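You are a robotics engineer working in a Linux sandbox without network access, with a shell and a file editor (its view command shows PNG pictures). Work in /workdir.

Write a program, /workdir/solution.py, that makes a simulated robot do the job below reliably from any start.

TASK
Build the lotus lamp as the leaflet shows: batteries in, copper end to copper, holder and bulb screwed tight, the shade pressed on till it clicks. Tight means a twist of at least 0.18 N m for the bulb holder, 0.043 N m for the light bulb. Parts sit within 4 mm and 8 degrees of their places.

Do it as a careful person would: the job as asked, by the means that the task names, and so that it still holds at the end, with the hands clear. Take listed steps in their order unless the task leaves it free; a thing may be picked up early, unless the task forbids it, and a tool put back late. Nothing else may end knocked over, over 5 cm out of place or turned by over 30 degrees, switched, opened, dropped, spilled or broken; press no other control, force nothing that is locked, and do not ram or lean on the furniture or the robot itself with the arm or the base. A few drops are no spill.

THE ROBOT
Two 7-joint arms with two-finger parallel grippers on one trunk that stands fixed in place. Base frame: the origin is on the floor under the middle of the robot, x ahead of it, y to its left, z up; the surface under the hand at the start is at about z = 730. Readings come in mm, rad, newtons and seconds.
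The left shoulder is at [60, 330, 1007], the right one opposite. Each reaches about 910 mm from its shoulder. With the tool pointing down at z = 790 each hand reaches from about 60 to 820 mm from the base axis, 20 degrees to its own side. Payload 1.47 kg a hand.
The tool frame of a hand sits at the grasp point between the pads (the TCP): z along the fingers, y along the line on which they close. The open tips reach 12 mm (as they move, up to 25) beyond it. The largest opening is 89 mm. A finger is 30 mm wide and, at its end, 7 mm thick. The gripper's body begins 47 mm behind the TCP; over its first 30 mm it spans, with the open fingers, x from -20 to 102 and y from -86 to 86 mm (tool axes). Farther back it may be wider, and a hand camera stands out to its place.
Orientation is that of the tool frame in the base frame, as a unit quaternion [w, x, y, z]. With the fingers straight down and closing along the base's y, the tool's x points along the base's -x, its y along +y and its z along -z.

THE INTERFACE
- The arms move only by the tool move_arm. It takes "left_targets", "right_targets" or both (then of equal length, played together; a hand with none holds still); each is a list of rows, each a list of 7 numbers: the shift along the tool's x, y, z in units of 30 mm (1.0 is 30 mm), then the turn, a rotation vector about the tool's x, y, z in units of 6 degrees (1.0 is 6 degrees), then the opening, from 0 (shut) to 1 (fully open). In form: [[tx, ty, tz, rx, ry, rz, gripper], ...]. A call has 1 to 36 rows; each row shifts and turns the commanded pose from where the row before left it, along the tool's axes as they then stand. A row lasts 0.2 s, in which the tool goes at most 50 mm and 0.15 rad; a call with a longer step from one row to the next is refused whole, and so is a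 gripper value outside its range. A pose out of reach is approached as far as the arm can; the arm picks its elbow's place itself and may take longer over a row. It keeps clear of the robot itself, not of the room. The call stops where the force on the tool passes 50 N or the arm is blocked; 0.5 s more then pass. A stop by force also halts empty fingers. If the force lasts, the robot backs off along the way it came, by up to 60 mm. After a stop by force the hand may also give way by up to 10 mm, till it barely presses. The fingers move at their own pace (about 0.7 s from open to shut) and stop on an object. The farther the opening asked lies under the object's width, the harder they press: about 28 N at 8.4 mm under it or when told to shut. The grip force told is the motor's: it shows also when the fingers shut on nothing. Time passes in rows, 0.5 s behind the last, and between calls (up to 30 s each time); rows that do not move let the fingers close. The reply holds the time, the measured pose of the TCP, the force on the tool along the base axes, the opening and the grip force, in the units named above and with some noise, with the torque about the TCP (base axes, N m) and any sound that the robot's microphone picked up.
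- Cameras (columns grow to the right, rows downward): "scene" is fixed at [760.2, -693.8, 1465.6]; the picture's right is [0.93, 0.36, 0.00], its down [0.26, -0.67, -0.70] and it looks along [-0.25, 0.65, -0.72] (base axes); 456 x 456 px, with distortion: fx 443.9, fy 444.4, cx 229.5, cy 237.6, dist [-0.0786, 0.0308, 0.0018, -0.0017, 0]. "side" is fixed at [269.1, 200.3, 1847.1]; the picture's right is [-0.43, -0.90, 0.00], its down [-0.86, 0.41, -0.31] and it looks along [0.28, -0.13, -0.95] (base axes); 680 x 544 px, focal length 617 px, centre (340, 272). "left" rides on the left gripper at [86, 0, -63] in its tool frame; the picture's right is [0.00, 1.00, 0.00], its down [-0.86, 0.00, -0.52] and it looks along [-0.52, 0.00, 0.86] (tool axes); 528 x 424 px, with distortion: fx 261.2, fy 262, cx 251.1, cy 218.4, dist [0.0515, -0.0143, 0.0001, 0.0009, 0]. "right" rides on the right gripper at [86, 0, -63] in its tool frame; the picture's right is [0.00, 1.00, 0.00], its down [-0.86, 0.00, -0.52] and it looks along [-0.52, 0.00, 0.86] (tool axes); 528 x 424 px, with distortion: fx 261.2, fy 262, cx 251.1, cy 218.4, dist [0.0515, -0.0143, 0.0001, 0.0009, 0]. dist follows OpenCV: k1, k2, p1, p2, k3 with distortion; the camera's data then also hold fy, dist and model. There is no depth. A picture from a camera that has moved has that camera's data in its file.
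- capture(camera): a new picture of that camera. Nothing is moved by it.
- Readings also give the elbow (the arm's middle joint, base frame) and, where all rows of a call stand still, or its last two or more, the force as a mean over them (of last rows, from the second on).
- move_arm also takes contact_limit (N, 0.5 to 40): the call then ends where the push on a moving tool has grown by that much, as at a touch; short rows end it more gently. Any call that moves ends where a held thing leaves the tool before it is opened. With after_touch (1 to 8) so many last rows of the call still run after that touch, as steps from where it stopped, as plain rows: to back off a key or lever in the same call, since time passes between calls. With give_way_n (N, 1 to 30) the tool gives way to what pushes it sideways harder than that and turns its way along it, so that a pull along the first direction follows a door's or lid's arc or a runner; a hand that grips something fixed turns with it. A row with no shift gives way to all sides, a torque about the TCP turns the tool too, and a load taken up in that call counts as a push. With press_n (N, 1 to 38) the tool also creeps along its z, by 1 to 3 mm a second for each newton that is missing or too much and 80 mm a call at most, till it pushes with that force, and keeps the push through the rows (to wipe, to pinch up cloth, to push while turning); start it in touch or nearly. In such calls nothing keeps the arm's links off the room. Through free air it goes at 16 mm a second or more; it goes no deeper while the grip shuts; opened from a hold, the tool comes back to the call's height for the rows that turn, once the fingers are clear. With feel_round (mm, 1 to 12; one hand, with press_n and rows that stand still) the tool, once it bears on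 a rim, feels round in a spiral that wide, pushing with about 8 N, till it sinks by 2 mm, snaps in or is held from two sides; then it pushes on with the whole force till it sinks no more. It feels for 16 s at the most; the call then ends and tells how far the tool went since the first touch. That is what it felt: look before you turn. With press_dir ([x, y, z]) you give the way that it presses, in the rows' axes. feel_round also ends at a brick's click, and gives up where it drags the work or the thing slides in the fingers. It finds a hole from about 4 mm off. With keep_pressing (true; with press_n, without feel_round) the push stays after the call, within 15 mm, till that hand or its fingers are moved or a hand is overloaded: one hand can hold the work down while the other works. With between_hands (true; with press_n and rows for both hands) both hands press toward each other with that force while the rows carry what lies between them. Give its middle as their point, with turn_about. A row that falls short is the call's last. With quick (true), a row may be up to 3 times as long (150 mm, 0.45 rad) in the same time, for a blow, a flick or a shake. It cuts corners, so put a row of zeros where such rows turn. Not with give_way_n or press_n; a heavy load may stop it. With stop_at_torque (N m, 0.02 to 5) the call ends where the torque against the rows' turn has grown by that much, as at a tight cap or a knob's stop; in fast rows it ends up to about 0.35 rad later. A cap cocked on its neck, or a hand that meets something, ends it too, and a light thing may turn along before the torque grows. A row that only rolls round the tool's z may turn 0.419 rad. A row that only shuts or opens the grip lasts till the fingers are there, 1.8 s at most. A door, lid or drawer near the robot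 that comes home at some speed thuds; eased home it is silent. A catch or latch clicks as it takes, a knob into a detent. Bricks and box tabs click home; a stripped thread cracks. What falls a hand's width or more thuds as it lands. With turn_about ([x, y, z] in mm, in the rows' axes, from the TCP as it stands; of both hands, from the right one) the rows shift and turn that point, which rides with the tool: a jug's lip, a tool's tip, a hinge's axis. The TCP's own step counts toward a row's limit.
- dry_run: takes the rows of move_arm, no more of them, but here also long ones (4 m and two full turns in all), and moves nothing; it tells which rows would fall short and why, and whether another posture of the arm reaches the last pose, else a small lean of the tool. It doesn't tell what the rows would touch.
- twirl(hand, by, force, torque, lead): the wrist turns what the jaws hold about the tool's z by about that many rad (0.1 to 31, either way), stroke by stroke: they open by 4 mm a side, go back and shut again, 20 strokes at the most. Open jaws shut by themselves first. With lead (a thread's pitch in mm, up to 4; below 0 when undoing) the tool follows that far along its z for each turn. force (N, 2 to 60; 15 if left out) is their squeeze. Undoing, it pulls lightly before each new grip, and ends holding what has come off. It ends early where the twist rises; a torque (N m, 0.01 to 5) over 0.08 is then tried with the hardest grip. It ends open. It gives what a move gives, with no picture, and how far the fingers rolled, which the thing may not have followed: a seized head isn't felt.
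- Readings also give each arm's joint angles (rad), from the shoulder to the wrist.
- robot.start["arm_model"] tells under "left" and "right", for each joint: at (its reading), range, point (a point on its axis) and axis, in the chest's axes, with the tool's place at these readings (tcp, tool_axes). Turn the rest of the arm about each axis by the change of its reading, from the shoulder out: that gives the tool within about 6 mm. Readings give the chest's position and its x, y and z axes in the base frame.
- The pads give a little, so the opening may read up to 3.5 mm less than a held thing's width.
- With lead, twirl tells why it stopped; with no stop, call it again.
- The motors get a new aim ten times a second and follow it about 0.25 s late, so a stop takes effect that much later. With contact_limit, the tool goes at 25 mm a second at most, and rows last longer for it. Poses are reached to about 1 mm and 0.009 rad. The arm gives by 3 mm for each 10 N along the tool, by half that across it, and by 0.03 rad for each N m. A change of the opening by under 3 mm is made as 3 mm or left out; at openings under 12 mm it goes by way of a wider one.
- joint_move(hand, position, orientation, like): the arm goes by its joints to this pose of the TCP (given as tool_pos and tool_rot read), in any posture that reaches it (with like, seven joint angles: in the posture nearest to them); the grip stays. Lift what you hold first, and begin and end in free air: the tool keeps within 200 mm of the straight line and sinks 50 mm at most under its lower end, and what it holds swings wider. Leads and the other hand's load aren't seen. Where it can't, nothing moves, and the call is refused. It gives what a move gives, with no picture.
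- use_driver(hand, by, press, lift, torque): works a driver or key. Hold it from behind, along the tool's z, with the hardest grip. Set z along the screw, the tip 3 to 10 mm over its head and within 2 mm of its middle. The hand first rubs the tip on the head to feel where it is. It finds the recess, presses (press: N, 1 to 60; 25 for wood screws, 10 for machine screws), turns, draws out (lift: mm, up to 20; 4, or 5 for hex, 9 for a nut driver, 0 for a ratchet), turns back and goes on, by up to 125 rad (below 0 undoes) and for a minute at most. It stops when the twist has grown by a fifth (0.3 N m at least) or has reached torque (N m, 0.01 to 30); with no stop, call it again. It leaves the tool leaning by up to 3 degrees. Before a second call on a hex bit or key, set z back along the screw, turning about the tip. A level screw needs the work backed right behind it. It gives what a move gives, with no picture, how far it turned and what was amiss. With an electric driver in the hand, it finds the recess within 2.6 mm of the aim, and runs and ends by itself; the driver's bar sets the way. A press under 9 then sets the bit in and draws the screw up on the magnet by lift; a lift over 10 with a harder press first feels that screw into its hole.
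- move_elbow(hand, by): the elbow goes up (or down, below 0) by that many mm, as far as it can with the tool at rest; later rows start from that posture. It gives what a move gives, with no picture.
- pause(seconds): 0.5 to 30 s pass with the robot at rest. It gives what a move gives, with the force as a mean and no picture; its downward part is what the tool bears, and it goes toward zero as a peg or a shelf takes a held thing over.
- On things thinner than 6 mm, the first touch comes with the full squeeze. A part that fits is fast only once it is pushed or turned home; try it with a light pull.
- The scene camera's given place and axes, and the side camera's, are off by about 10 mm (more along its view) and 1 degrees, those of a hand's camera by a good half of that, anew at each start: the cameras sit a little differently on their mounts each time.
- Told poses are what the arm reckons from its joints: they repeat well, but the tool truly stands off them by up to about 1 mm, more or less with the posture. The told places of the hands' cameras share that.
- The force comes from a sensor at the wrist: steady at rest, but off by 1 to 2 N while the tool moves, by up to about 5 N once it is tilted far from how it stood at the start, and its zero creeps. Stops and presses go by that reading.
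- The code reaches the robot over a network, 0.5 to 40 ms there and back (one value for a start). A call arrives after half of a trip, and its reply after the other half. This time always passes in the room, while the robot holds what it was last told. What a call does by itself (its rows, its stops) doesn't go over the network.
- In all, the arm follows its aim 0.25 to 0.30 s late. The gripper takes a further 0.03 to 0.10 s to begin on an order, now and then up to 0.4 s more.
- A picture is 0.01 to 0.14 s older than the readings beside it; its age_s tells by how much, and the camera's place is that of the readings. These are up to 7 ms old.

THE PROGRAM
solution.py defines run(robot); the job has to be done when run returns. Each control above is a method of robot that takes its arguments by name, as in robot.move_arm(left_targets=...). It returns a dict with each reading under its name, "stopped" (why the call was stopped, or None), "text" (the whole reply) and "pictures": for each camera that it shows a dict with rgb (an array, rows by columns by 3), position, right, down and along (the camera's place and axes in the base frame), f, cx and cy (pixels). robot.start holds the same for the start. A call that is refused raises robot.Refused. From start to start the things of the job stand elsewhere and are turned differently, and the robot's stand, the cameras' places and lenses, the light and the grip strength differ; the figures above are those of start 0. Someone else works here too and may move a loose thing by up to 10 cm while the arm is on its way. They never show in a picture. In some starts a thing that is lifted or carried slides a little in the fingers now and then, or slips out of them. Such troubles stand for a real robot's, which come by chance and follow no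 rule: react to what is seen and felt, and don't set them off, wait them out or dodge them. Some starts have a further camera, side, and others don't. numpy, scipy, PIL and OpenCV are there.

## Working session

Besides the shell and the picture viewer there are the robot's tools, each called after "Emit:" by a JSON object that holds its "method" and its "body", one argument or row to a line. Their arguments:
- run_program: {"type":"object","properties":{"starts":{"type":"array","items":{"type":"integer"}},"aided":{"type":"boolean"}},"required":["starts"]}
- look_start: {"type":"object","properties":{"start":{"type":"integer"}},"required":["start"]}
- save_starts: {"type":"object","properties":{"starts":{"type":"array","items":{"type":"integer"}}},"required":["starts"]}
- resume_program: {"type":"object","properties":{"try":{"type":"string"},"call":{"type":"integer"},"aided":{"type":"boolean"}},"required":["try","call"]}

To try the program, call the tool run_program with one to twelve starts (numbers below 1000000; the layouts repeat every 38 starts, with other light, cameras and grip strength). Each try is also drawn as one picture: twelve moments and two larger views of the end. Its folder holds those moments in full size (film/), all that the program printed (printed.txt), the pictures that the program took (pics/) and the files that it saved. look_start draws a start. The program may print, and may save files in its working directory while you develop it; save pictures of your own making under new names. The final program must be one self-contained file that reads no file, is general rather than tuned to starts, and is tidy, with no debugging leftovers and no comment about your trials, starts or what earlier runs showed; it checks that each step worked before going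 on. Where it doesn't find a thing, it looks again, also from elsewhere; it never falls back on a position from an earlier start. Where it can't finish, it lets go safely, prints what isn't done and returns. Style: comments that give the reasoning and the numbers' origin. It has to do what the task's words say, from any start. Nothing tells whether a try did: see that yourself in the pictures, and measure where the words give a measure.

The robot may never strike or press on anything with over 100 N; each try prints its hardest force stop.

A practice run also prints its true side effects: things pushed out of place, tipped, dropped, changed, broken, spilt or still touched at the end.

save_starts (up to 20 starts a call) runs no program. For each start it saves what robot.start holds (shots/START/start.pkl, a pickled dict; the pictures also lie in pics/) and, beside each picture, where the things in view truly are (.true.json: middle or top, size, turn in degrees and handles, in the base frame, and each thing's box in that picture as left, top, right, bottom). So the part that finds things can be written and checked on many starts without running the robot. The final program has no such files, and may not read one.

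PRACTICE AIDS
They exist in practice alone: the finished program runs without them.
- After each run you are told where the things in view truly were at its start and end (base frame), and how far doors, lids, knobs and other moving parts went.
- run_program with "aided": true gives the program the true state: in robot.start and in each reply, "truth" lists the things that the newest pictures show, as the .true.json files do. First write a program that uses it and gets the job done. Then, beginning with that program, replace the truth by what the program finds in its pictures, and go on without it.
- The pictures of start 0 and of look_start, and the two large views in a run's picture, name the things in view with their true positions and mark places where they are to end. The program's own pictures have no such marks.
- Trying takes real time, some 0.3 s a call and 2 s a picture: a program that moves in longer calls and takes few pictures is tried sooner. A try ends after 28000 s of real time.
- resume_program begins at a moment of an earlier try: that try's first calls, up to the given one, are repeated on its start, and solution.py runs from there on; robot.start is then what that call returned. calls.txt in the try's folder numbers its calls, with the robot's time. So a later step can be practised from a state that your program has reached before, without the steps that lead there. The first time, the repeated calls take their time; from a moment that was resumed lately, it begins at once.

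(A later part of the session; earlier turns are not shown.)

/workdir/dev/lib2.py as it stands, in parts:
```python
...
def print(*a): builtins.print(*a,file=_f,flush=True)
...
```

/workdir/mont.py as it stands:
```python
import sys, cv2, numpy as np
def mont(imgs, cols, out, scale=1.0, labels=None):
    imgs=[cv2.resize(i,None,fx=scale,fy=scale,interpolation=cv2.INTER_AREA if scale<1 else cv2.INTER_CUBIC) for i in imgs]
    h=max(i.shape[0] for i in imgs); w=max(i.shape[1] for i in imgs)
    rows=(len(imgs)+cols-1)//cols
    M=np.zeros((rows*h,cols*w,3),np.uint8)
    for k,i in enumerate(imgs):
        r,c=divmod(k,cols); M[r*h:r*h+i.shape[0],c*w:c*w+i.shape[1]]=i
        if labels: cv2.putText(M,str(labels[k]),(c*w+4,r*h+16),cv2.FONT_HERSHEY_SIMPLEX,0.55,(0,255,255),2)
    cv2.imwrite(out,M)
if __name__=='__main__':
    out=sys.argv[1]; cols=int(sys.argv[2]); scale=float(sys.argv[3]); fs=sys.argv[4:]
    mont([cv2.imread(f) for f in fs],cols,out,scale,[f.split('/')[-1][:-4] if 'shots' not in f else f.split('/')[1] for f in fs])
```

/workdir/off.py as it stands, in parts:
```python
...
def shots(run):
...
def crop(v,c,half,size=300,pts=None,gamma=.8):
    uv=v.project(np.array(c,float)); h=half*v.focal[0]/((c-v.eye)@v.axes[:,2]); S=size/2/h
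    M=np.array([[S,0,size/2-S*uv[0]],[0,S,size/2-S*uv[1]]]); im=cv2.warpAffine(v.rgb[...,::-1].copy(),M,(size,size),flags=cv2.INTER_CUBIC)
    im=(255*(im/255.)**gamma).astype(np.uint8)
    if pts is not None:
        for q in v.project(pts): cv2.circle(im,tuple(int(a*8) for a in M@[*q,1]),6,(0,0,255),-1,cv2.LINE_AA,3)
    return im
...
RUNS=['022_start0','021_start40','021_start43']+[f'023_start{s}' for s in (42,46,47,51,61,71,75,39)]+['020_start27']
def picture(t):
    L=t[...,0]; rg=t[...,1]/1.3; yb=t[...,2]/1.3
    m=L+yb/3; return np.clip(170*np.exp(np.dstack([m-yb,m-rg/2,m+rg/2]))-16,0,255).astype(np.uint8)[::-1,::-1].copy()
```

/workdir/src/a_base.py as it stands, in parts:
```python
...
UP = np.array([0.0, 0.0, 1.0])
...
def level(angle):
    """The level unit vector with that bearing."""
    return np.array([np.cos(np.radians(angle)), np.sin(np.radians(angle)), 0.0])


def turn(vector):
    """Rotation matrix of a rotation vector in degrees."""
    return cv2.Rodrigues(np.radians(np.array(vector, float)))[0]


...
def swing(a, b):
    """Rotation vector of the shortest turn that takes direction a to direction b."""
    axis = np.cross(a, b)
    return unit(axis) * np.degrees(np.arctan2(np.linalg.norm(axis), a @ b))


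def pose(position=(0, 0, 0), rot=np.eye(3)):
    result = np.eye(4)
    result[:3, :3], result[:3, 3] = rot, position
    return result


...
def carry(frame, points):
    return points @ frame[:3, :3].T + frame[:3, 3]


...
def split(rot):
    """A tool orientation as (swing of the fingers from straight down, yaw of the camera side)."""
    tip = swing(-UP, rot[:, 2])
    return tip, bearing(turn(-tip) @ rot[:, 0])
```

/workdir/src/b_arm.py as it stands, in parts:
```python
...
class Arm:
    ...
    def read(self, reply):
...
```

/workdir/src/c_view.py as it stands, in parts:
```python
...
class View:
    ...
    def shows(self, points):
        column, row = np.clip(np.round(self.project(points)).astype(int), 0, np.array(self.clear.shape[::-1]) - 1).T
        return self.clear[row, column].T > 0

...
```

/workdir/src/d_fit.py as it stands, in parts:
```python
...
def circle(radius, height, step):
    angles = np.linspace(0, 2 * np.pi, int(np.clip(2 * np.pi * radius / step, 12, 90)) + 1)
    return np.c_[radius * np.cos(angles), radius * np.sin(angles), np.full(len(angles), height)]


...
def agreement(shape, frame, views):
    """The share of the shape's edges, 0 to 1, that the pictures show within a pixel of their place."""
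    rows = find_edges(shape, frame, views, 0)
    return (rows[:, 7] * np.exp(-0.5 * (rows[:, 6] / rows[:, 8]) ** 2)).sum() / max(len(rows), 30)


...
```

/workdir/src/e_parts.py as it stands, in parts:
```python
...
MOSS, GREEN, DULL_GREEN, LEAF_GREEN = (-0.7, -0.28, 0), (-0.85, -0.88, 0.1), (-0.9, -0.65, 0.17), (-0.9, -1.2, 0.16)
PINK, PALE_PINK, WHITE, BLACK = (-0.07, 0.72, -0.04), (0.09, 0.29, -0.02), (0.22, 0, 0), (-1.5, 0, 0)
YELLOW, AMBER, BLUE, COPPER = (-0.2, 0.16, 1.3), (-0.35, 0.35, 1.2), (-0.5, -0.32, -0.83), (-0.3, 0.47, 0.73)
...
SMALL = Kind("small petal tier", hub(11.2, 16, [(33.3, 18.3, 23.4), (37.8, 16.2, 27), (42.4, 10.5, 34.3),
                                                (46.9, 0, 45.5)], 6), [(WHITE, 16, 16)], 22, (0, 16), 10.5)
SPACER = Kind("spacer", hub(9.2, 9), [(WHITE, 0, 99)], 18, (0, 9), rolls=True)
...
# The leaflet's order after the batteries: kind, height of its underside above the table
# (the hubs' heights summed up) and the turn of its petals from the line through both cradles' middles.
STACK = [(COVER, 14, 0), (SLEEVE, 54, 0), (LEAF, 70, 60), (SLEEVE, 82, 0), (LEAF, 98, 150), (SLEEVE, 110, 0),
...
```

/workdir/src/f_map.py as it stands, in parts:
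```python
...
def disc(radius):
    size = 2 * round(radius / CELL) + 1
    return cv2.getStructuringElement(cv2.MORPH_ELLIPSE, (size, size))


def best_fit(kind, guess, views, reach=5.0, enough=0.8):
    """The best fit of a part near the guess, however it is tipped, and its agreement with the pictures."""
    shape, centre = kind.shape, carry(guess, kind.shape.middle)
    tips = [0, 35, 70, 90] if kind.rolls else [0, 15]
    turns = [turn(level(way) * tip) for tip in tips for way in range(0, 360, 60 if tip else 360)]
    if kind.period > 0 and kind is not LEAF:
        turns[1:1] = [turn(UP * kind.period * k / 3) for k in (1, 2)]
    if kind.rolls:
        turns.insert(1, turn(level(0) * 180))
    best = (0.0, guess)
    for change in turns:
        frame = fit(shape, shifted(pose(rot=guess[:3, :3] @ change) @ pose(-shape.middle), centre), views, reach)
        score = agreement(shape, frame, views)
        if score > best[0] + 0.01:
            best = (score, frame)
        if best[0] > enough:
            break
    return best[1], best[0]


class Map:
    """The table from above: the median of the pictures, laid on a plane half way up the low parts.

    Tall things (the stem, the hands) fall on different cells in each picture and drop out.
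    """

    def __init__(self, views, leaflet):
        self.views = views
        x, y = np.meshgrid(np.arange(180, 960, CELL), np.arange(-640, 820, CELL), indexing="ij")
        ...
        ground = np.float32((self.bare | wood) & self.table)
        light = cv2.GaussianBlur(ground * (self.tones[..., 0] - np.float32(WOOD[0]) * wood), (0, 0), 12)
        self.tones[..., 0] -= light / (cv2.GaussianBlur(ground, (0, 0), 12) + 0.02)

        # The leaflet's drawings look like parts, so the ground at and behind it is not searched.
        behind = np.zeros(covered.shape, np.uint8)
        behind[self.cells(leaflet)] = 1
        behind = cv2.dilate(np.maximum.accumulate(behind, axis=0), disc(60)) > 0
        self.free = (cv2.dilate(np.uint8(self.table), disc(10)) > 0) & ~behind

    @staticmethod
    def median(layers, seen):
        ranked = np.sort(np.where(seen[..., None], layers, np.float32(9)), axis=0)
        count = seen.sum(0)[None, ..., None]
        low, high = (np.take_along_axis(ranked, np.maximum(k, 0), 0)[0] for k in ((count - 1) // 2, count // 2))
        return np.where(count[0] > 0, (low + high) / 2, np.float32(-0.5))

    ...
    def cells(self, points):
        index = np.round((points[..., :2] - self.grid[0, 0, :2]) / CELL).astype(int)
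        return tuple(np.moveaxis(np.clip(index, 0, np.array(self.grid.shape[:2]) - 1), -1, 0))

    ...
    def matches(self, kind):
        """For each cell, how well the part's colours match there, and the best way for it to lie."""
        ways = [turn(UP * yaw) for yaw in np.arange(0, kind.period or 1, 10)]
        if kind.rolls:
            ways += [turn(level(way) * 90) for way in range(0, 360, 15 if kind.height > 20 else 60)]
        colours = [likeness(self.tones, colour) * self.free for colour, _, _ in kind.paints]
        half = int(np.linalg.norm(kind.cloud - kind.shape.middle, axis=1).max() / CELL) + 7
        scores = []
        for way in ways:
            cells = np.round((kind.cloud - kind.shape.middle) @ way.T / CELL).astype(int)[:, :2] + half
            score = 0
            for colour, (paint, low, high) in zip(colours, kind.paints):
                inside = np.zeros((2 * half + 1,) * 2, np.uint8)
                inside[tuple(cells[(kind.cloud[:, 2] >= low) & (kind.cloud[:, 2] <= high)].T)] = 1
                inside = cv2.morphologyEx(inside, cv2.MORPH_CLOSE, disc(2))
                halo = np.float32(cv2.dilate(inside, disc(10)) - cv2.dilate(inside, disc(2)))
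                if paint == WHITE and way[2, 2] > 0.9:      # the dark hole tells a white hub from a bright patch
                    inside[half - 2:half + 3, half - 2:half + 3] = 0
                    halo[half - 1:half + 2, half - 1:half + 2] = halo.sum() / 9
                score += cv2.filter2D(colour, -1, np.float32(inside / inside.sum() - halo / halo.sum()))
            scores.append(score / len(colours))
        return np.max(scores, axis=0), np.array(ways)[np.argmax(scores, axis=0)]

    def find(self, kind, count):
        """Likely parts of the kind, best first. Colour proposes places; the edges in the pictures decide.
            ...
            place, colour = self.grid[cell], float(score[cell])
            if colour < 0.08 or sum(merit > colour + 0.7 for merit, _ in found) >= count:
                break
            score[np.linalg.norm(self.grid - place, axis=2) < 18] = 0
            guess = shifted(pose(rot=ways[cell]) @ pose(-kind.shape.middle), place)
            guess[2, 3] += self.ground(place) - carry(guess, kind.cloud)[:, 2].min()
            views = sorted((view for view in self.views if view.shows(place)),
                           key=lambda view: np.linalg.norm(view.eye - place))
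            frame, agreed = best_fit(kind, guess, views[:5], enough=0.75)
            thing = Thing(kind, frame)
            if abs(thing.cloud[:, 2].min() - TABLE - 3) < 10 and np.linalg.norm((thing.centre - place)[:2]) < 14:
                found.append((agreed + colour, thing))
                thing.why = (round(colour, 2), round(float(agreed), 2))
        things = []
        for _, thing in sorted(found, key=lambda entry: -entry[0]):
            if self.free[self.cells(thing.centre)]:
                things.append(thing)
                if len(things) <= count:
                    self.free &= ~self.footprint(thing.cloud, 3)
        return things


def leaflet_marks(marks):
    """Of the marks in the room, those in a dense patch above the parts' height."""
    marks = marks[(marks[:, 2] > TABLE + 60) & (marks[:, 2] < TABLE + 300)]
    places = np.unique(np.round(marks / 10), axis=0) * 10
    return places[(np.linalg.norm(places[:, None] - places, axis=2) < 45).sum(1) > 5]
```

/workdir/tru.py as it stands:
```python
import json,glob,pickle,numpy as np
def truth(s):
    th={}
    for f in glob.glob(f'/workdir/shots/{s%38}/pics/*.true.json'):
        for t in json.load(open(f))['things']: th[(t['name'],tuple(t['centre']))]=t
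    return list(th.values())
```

View /workdir/tmp/a.png

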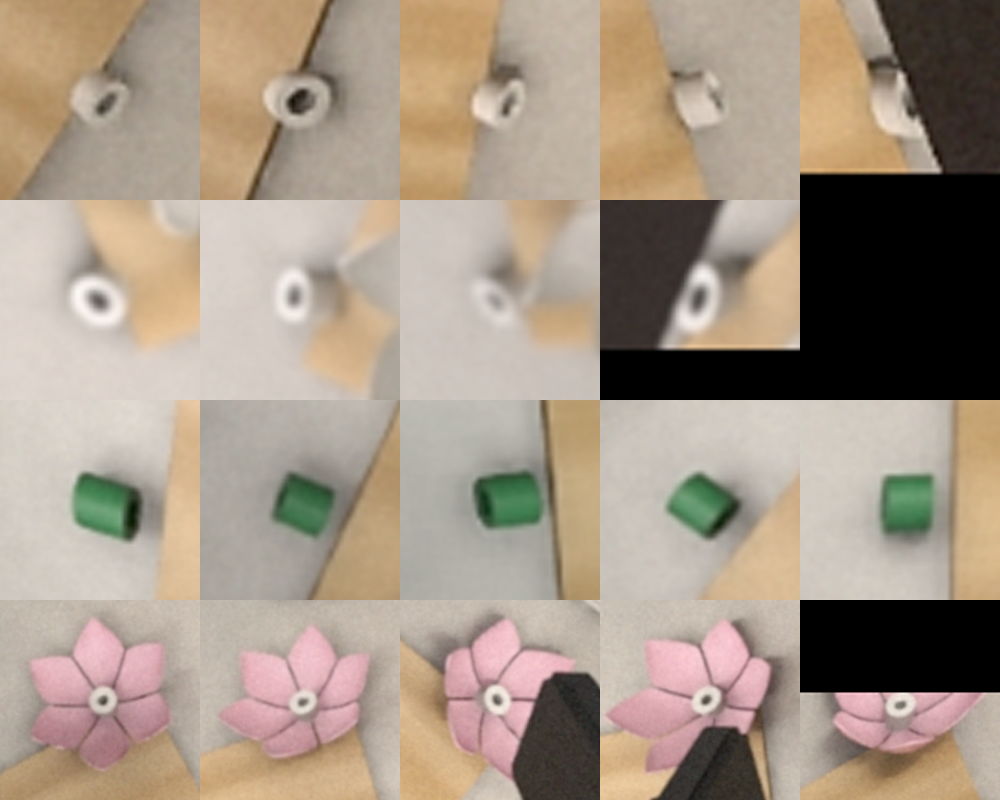

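```bash
cd /workdir && cat > t12.py <<'E'
from off import *
from scipy.ndimage import median_filter
ORDER=[(FOOT,1),(COVER,1),(LARGE,1),(MEDIUM,1),(LEAF,2),(CALYX,1),(SHADE,1),(BATTERY,2),(HOLDER,1),(CROWN,1),(SLEEVE,3),(BULB,1),(SMALL,1)]
ims=[]
for r in [RUNS[i] for i in (1,2,3,4,5,7,9,11)]:
    V,cal=shots(r); m=Map(V[:16],leaflet_marks(np.vstack([cal[h][1] for h in cal]))); s=int(r.split('start')[1]); T=truth(s)
    for k,n in ORDER:
        F=m.find(k,n)
        if k is SLEEVE and s==27: print([(t.centre,t.why) for t in F])
    t8=np.uint8(np.clip(m.tones*100+128,0,255)); d=np.linalg.norm(np.float32(t8)-cv2.medianBlur(t8,19),axis=2)/100
    odd=cv2.blur(np.minimum(d/.15,1),(9,9))*m.free
    im=picture(m.tones); o=cv2.cvtColor(np.uint8(odd*255)[::-1,::-1].copy(),cv2.COLOR_GRAY2BGR)
    sc=odd.copy(); L=[]
    for _ in range(6):
        c=np.unravel_index(np.argmax(sc),sc.shape); p=m.grid[c]
        L.append(('*' if any(q['name']=='spacer' and np.linalg.norm(q['centre'][:2]-p[:2])<10 for q in T) else '')+'%.2f'%sc[c]); sc[np.linalg.norm(m.grid-p,axis=2)<18]=0
    print(s,L); ims+= [im[20:,20:-20],o[20:,20:-20]]
mont(ims,4,'tmp/a.png',.7)
E
python t12.py
```

```text
40 ['1.00', '1.00', '0.99', '*0.99', '0.99', '0.98']
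43 ['*0.98', '*0.98', '0.98', '0.98', '0.97', '0.96']
42 ['1.00', '*0.99', '0.98', '0.97', '0.97', '0.97']
46 ['0.99', '0.99', '0.99', '0.99', '0.99', '0.98']
47 ['1.00', '1.00', '1.00', '*1.00', '0.99', '0.98']
61 ['1.00', '0.99', '*0.99', '0.97', '0.97', '0.97']
75 ['1.00', '1.00', '*1.00', '0.99', '0.99', '0.97']
[(array([608.83, -29.39, 736.74]), (0.64, 0.82)), (array([ 665.9 , -160.24,  742.68]), (0.6, 0.84)), (array([922.29, 107.15, 749.48]), (0.51, 0.63))]
27 ['1.00', '1.00', '0.99', '*0.99', '0.99', '0.98']
```

View /workdir/tmp/a.png

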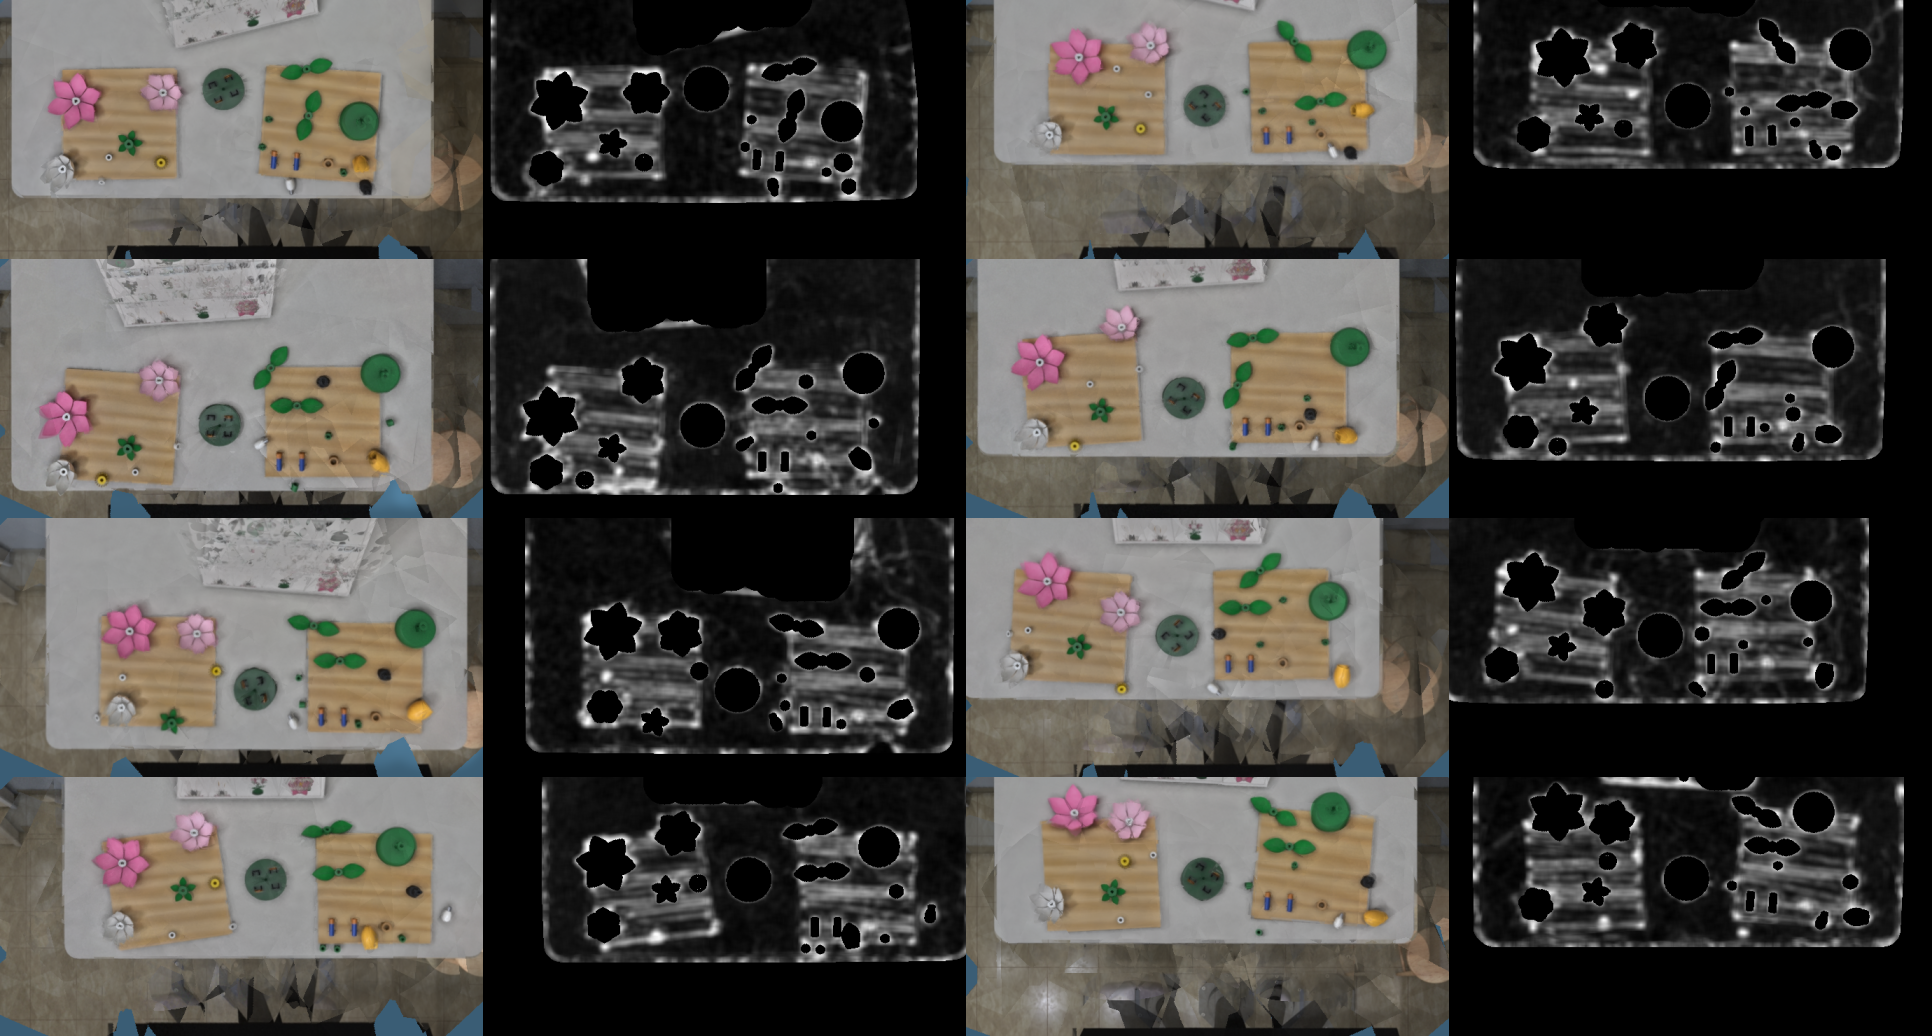

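```bash
cd /workdir && cat > t12.py <<'E'
from off import *
ORDER=[(FOOT,1),(COVER,1),(LARGE,1),(MEDIUM,1),(LEAF,2),(CALYX,1),(SHADE,1),(BATTERY,2),(HOLDER,1),(CROWN,1),(SLEEVE,3),(BULB,1),(SMALL,1)]
for r in RUNS:
    V,cal=shots(r); m=Map(V[:16],leaflet_marks(np.vstack([cal[h][1] for h in cal]))); s=int(r.split('start')[1]); T=truth(s)
    m.free&=m.grid[...,0]<850
    for k,n in ORDER:
        if k is SLEEVE and s==27:
            sc,_=m.matches(k)
            for q in T:
                if q['name']==k.name: c=m.cells(np.array(q['centre'],float)); print(q['centre'],q['tilt'],sc[c[0]-2:c[0]+3,c[1]-2:c[1]+3].max(),m.free[c],m.tones[c])
        F=m.find(k,n)
    ring=np.zeros((9,9),np.uint8); cv2.circle(ring,(4,4),3,1)
    Lm=np.ascontiguousarray(m.tones[...,0]); sc=(cv2.erode(Lm,ring)-Lm)*m.free; L=[]
    for _ in range(6):
        c=np.unravel_index(np.argmax(sc),sc.shape); p=m.grid[c]
        L.append(('*' if any(q['name']=='spacer' and np.linalg.norm(q['centre'][:2]-p[:2])<10 for q in T) else '')+'%.2f'%sc[c]); sc[np.linalg.norm(m.grid-p,axis=2)<18]=0
    print(s,L)
E
python t12.py
```

```text
0 ['*0.76', '*0.71', '0.14', '0.12', '0.07', '0.07']
40 ['*0.55', '0.25', '*0.19', '0.19', '0.17', '0.08']
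43 ['*0.42', '*0.40', '0.12', '0.11', '0.11', '0.06']
42 ['*0.53', '*0.29', '0.26', '0.24', '0.16', '0.14']
46 ['*0.55', '*0.40', '0.16', '0.13', '0.08', '0.08']
47 ['0.48', '*0.32', '*0.31', '0.17', '0.13', '0.07']
51 ['*0.48', '*0.43', '0.21', '0.17', '0.16', '0.08']
61 ['*0.73', '*0.38', '0.13', '0.12', '0.07', '0.07']
71 ['*0.44', '*0.34', '0.15', '0.09', '0.08', '0.07']
75 ['*0.60', '*0.45', '0.26', '0.12', '0.11', '0.10']
39 ['*0.53', '*0.45', '0.15', '0.13', '0.12', '0.06']
[667.0, -158.0, 744.0] 0 0.5999551 True [-0.84 -0.79  0.17]
[610.0, -27.0, 738.0] 90 0.6436833 True [-0.67 -0.78  0.09]
[476.0, -55.0, 738.0] 0 0.3060675 True [-1.88 -0.64  0.16]
27 ['*0.39', '*0.37', '0.12', '0.11', '0.09', '0.08']
```

```bash
cd /workdir && cat > t13.py <<'E'
from off import *
V,cal=shots('022_start0')
print(sorted(set(str(v.name) for v in V)))
crops=[]
for name,c,h in (('foot',(555,79,750),50),('battery',(397,-182,743),42),('bulb',(462,-307,747),34),('shade',(345,-365,752),45)):
    vs=[v for v in V if v.name==name]
    crops+=[crop(v,np.array(c,float),h,300) for v in (vs[0],vs[2],vs[3],vs[5],vs[6])] if vs else []
mont(crops,5,'tmp/a.png')
P=np.array([t['centre'] for s in range(38) for t in truth(s)]); print(P.min(0),P.max(0))
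E
python t13.py; cat learn.py
```

```text
['None', 'battery', 'calyx', 'cover', 'crown', 'holder', 'large', 'leaf', 'medium', 'sleeve', 'small', 'spacer']
[ 263. -459.  734.] [820. 656. 844.]
from off import *
from scipy.spatial import cKDTree
def learn(make,q,sets,reach=(4,4,3,3,3,2,2,2,1.5,1.5,1,1,1,1),prior=.3,lock=(1e-1,1e-1,1e5,1e7,1e7,10)):
    q=np.array(q,float)
    for r in reach:
        sh=make(q); rows=[]; n=len(q)+6*len(sets)
        shs=[make(q+np.eye(len(q))[k]*.03) for k in range(len(q))]
        for si,(views,F) in enumerate(sets):
            for v in views:
                M=find_edges(sh,F,[v],r); P,N=M[:,:3],M[:,3:6]; J=np.zeros((len(M),n))
                if not len(M): continue
                J[:,len(q)+6*si:len(q)+6*si+6]=np.c_[N,np.cross(P-F[:3,3],N)]
                for k,s2 in enumerate(shs):
                    P2=carry(F,s2.edges(carry(inverse(F),v.eye))[0]); d,i=cKDTree(P2).query(P)
                    J[:,k]=np.where(d<.08,((P2[i]-P)*N).sum(1)/.03,0)
                rows.append(np.c_[J,M[:,6:8]])
        A=np.vstack(rows); J,off,w=A[:,:-2],A[:,-2],A[:,-1]; x=np.zeros(n)
        for k in range(4):
            W=w/(1+((off-J@x)/(r/(2+k)))**2); x=np.linalg.solve(J.T@(J*W[:,None])+np.diag([prior]*len(q)+list(lock)*len(sets)),J.T@(W*off))
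        q+=x[:len(q)]
        for si,st in enumerate(sets):
            y=x[len(q)+6*si:][:6]; st[1]=pose(st[1][:3,3]+y[:3],turn(np.degrees(y[3:]))@st[1][:3,:3])
    return q
def show(sh,F,v,half,size=240):
    return crop(v,carry(F,sh.middle),half,size,carry(F,sh.edges(carry(inverse(F),v.eye))[0]))
```

View /workdir/tmp/a.png

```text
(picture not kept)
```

```bash
cd /workdir && python - <<'E'
import re
def sub(f,a,b):
    s=open(f).read(); assert s.count(a)==1,(f,a,s.count(a)); open(f,'w').write(s.replace(a,b))
sub('src/e_parts.py','(0.22, 0, 0), (-1.5, 0, 0)','(0.22, 0, 0), (-1.1, 0, 0)')
sub('src/e_parts.py',"the turn of its petals from the line through both cradles' middles.","the turn of its petals from the foot's y, across the batteries.")
sub('src/f_map.py','''        self.free = (cv2.dilate(np.uint8(self.table), disc(10)) > 0) & ~behind
''','''        self.free = (cv2.dilate(np.uint8(self.table), disc(10)) > 0) & ~behind & (x < 880)
''')
sub('src/f_map.py','''                if paint == WHITE and way[2, 2] > 0.9:      # the dark hole tells a white hub from a bright patch
                    inside[half - 2:half + 3, half - 2:half + 3] = 0
                    halo[half - 1:half + 2, half - 1:half + 2] = halo.sum() / 9
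''','')
sub('src/f_map.py','''        return np.max(scores, axis=0), np.array(ways)[np.argmax(scores, axis=0)]
''','''        best = np.max(scores, axis=0)
        if kind in (SMALL, SPACER):     # white hardly shows on the table, but the hub's dark hole does
            brightness = self.tones[..., 0].copy()
            ring = cv2.circle(np.zeros((7, 7), np.uint8), (3, 3), 3, 1)
            best = np.maximum(best, 0) / 2 + np.clip(cv2.erode(brightness, ring) - brightness, 0, 0.5)
        return best, np.array(ways)[np.argmax(scores, axis=0)]
''')
sub('src/f_map.py','''    if kind.rolls:
        turns.insert(1, turn(level(0) * 180))
    best = (0.0, guess)
    for change in turns:
''','''    if kind.rolls:
        turns.insert(0, turn(level(0) * 180))
    best = (0.0, guess)
    for count, change in enumerate(turns):
''')
sub('src/f_map.py','''        if score > best[0] + 0.01:
            best = (score, frame)
        if best[0] > enough:
''','''        if score > best[0]:
            best = (score, frame)
        if best[0] > enough and count > 0:
''')
sub('src/f_map.py',"                thing.why = (round(colour, 2), round(float(agreed), 2))\n","                thing.why = (round(colour, 2), round(float(agreed), 2))  # DBG\n")
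E
timeout 550 python t10.py
```

```text
0 11 s bulb holder(0.12, 0.41); [bulb holder (0.12, 0.41) next (0.18, 0.34)]
40 6 s 
43 7 s leaf pair(0.63, 0.85) ERR d2 tilt14/0 yaw0
42 7 s [light bulb (0.54, 0.57) next (0.41, 0.56)]; [wooden ring (0.33, 0.68) next (0.37, 0.44)]
46 9 s medium petal tier(0.56, 0.33) ERR d8 tilt14/20 yaw-0
47 6 s spacer(0.48, 0.62) ERR d584 tilt56/0 yaw0
51 5 s 
61 7 s 
71 7 s 
75 8 s lamp foot(0.73, 0.56) ERR d1 tilt1/0 yaw-11
39 10 s bulb holder(0.14, 0.28); [bulb holder (0.14, 0.28) next (0.09, 0.29)]
27 8 s lamp foot(0.58, 0.54) ERR d2 tilt1/0 yaw82
```

```bash
cd /workdir && cat > t12.py <<'E'
from off import *
crops=[]
for r in [RUNS[i] for i in (0,10,6,7,2)]:
    V,cal=shots(r); m=Map(V[:16],leaflet_marks(np.vstack([cal[h][1] for h in cal]))); s=int(r.split('start')[1]); T=truth(s)
    sc,_=m.matches(HOLDER)
    for q in T:
        if q['name']==HOLDER.name:
            p=np.array(q['centre'],float); c=m.cells(p); print(s,q['centre'],q['tilt'],sc[c[0]-2:c[0]+3,c[1]-2:c[1]+3].max(),m.free[c],np.median(m.tones[c[0]-6:c[0]+7,c[1]-6:c[1]+7],axis=(0,1)))
            crops.append(cv2.resize(picture(m.tones[c[0]-20:c[0]+20,c[1]-20:c[1]+20]),(200,200)))
            vs=sorted([v for v in V[:16] if v.shows(p)],key=lambda v:np.linalg.norm(v.eye-p)); crops+=[crop(v,p,40,200) for v in vs[:5]]; break
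mont(crops,6,'tmp/a.png')
E
python t12.py
```

```text
Traceback (most recent call last):
  File "/workdir/t12.py", line 11, in <module>
    mont(crops,6,'tmp/a.png')
    ~~~~^^^^^^^^^^^^^^^^^^^^^
  File "/workdir/mont.py", line 4, in mont
    h=max(i.shape[0] for i in imgs); w=max(i.shape[1] for i in imgs)
ValueError: max() iterable argument is empty
```

View /workdir/tmp/a.png

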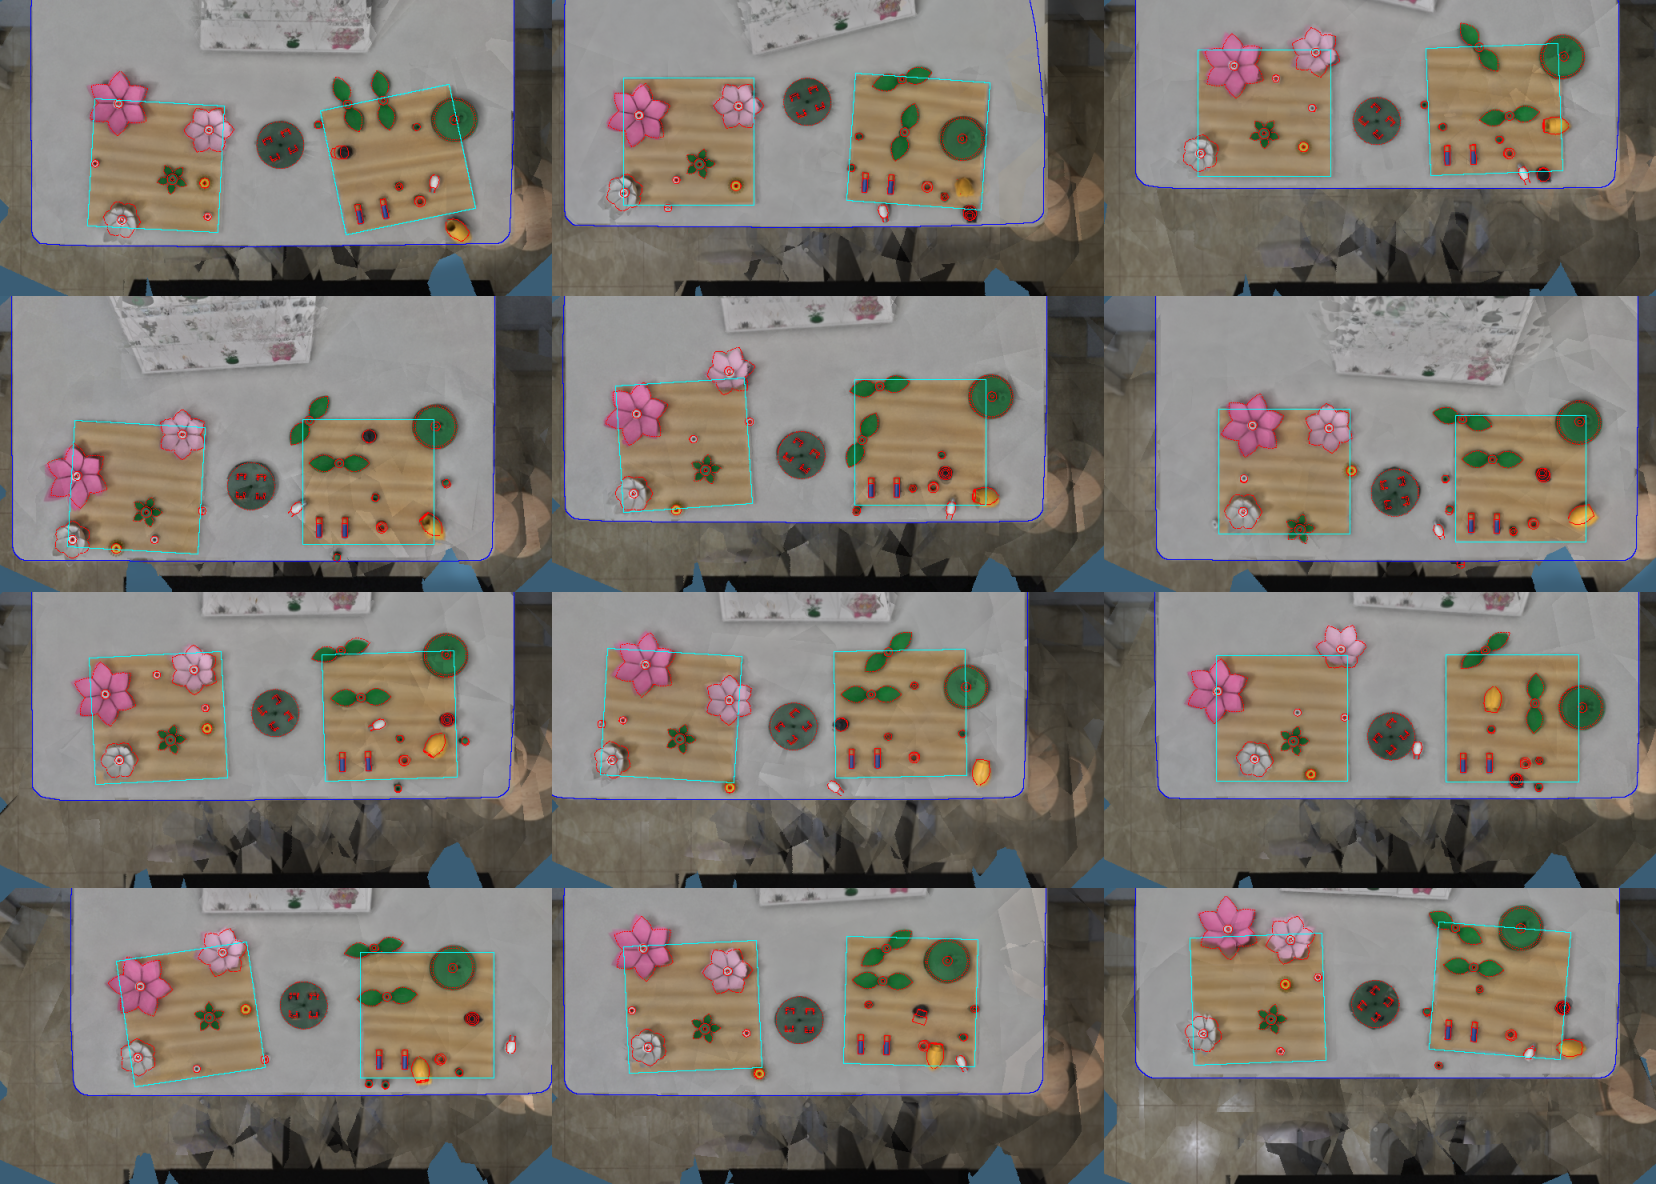

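```bash
cd /workdir && cat > t12.py <<'E'
from off import *
crops=[]
for r in RUNS:
    V,cal=shots(r); m=Map(V[:16],leaflet_marks(np.vstack([cal[h][1] for h in cal]))); s=int(r.split('start')[1])
    for k,n in [(FOOT,1),(COVER,1),(LEAF,2),(CALYX,1)]: m.find(k,n)
    L=cv2.blur(m.tones[...,0]*(cv2.erode(np.uint8(m.table),disc(8))*m.free),(11,11)); c=np.unravel_index(np.argmin(L),L.shape); p=m.grid[c]
    print(s,p,np.percentile(m.tones[c[0]-5:c[0]+6,c[1]-5:c[1]+6].reshape(-1,3),[10,50,90],axis=0).T.ravel())
    if s in (0,39,43):
        crops.append(cv2.resize(picture(m.tones[c[0]-20:c[0]+20,c[1]-20:c[1]+20]),(200,200)))
        vs=sorted([v for v in V[:16] if v.shows(p)],key=lambda v:np.linalg.norm(v.eye-p)); crops+=([crop(v,p,40,200) for v in vs[:5]]+[crops[0]*0])[:5]
mont(crops,6,'tmp/a.png')
E
python t12.py
```

```text
0 [542. -90. 745.] [-1.44 -1.22 -1.04 -0.02  0.01  0.15 -0.06 -0.02  0.28]
40 [ 392. -266.  745.] [-1.48 -1.41 -1.28  0.01  0.03  0.14 -0.02  0.03  0.25]
43 [ 484. -322.  745.] [-1.39 -1.32 -1.22 -0.02 -0.    0.06 -0.08 -0.05  0.07]
42 [ 570. -150.  745.] [-1.41 -1.18 -1.03 -0.02 -0.01  0.12 -0.07 -0.04  0.23]
46 [ 480. -208.  745.] [-1.37 -1.2  -1.   -0.02  0.02  0.15 -0.06 -0.    0.26]
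47 [ 476. -316.  745.] [-1.4  -1.25 -1.11 -0.01  0.01  0.17 -0.05  0.    0.3 ]
51 [ 600. -344.  745.] [-1.24 -1.07 -0.89 -0.03 -0.02  0.02 -0.08 -0.05  0.  ]
61 [588.  50. 745.] [-1.31 -1.16 -0.96 -0.03 -0.01  0.12 -0.08 -0.05  0.19]
71 [ 450. -252.  745.] [-1.36 -1.21 -1.1  -0.02  0.    0.09 -0.07 -0.03  0.16]
75 [ 594. -396.  745.] [-1.35 -1.22 -1.07 -0.02  0.01  0.13 -0.06 -0.    0.21]
39 [ 612. -148.  745.] [-1.25 -1.11 -1.02 -0.03 -0.    0.1  -0.07 -0.04  0.15]
27 [ 622. -370.  745.] [-1.31 -1.22 -1.11 -0.02 -0.    0.02 -0.07 -0.04 -0.  ]
```

View /workdir/tmp/a.png

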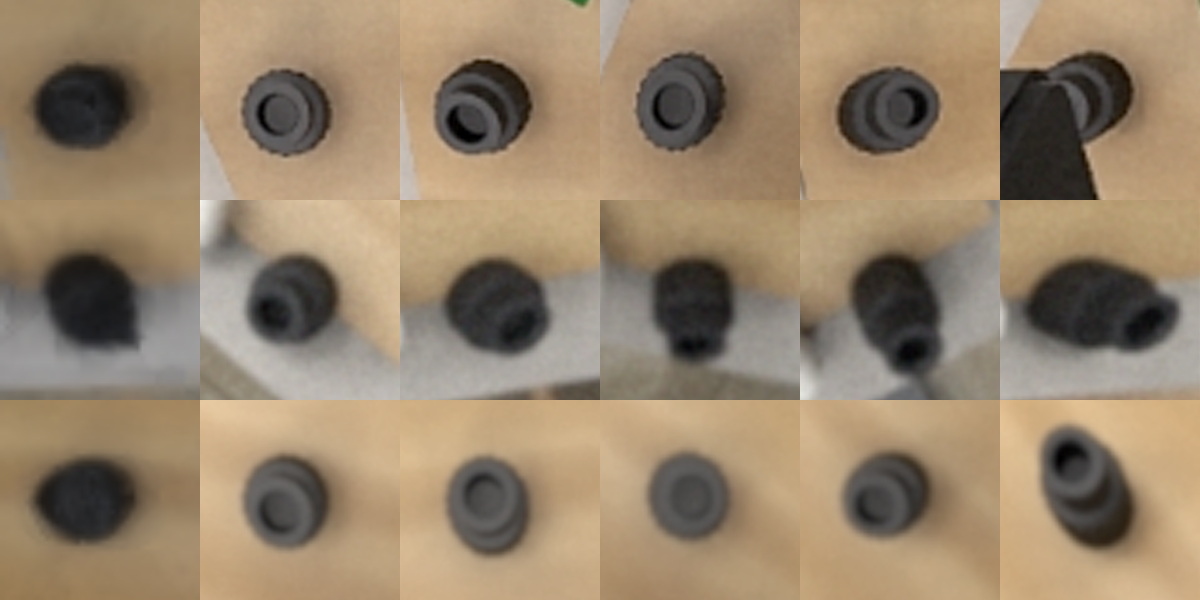

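```bash
cd /workdir && python - <<'E'
s=open('src/f_map.py').read()
a=s.index('def best_fit'); b=s.index('class Map')
s=s[:a]+'''def best_fit(kind, guess, views, enough):
    """The best fit of a part near the guess, however it is tipped, and its agreement with the pictures."""
    shape, rot = kind.shape, guess[:3, :3]
    upright = turn(swing(rot[:, 2], UP)) @ rot
    starts = [rot, upright] + [rot @ turn(level(0) * 180)] * kind.rolls
    always = len(starts)
    starts += [upright @ turn(UP * kind.period * k / 3) for k in (1, 2) if 0 < kind.period < 90]
    starts += [turn(level(way) * tip) @ upright for tip in ((35, 90, 65) if kind.rolls else (16,))
               for way in range(0, 360, 30 if tip == 90 else 60)]
    centre, bottom = carry(guess, shape.middle), carry(guess, kind.cloud)[:, 2].min()
    best, score = guess, 0.0
    for count, start in enumerate(starts):
        if count >= always and score > enough:
            break
        frame = pose(centre, start) @ pose(-shape.middle)
        frame[2, 3] += bottom - carry(frame, kind.cloud)[:, 2].min()
        frame = fit(shape, frame, views, np.clip(kind.radius / 2, 5, 8))
        agreed = agreement(shape, frame, views)
        if agreed > score:
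            best, score = frame, agreed
    return best, score


'''+s[b:]
s=s.replace("best_fit(kind, guess, views[:5], enough=0.75)","best_fit(kind, guess, views[:5], 0.72)")
open('src/f_map.py','w').write(s)
E
timeout 550 python t10.py
```

```text
0 12 s bulb holder(0.13, 0.49); [bulb holder (0.13, 0.49) next (0.11, 0.3)]; [small petal tier (0.4, 0.79) next (0.61, 0.34)]
40 6 s 
43 11 s lamp foot(0.73, 0.45) ERR d1 tilt2/0 yaw-61; leaf pair(0.63, 0.85) ERR d2 tilt14/0 yaw0; bulb holder(0.2, 0.62)
42 8 s lamp foot(0.66, 0.51) ERR d1 tilt0/0 yaw60
46 14 s lamp foot(0.73, 0.5) ERR d1 tilt1/0 yaw-64; bulb holder(0.15, 0.57)
47 14 s lamp foot(0.7, 0.44) ERR d1 tilt0/0 yaw-53; [light bulb (0.39, 0.59) next (0.3, 0.52)]; small petal tier(0.48, 0.31) ERR d557 tilt19/0 yaw16; [small petal tier (0.48, 0.31) next (0.43, 0.31)]
51 11 s lamp foot(0.71, 0.39) ERR d1 tilt1/0 yaw53; bulb holder(0.1, 0.44)
61 13 s bulb holder(0.16, 0.48); [bulb holder (0.16, 0.48) next (0.18, 0.32)]
71 8 s 
75 8 s lamp foot(0.73, 0.4) ERR d1 tilt1/0 yaw39; bulb holder(0.22, 0.87)
39 14 s lamp foot(0.74, 0.44) ERR d1 tilt1/0 yaw55; bulb holder(0.14, 0.49)
27 12 s bulb holder(0.14, 0.61)
```

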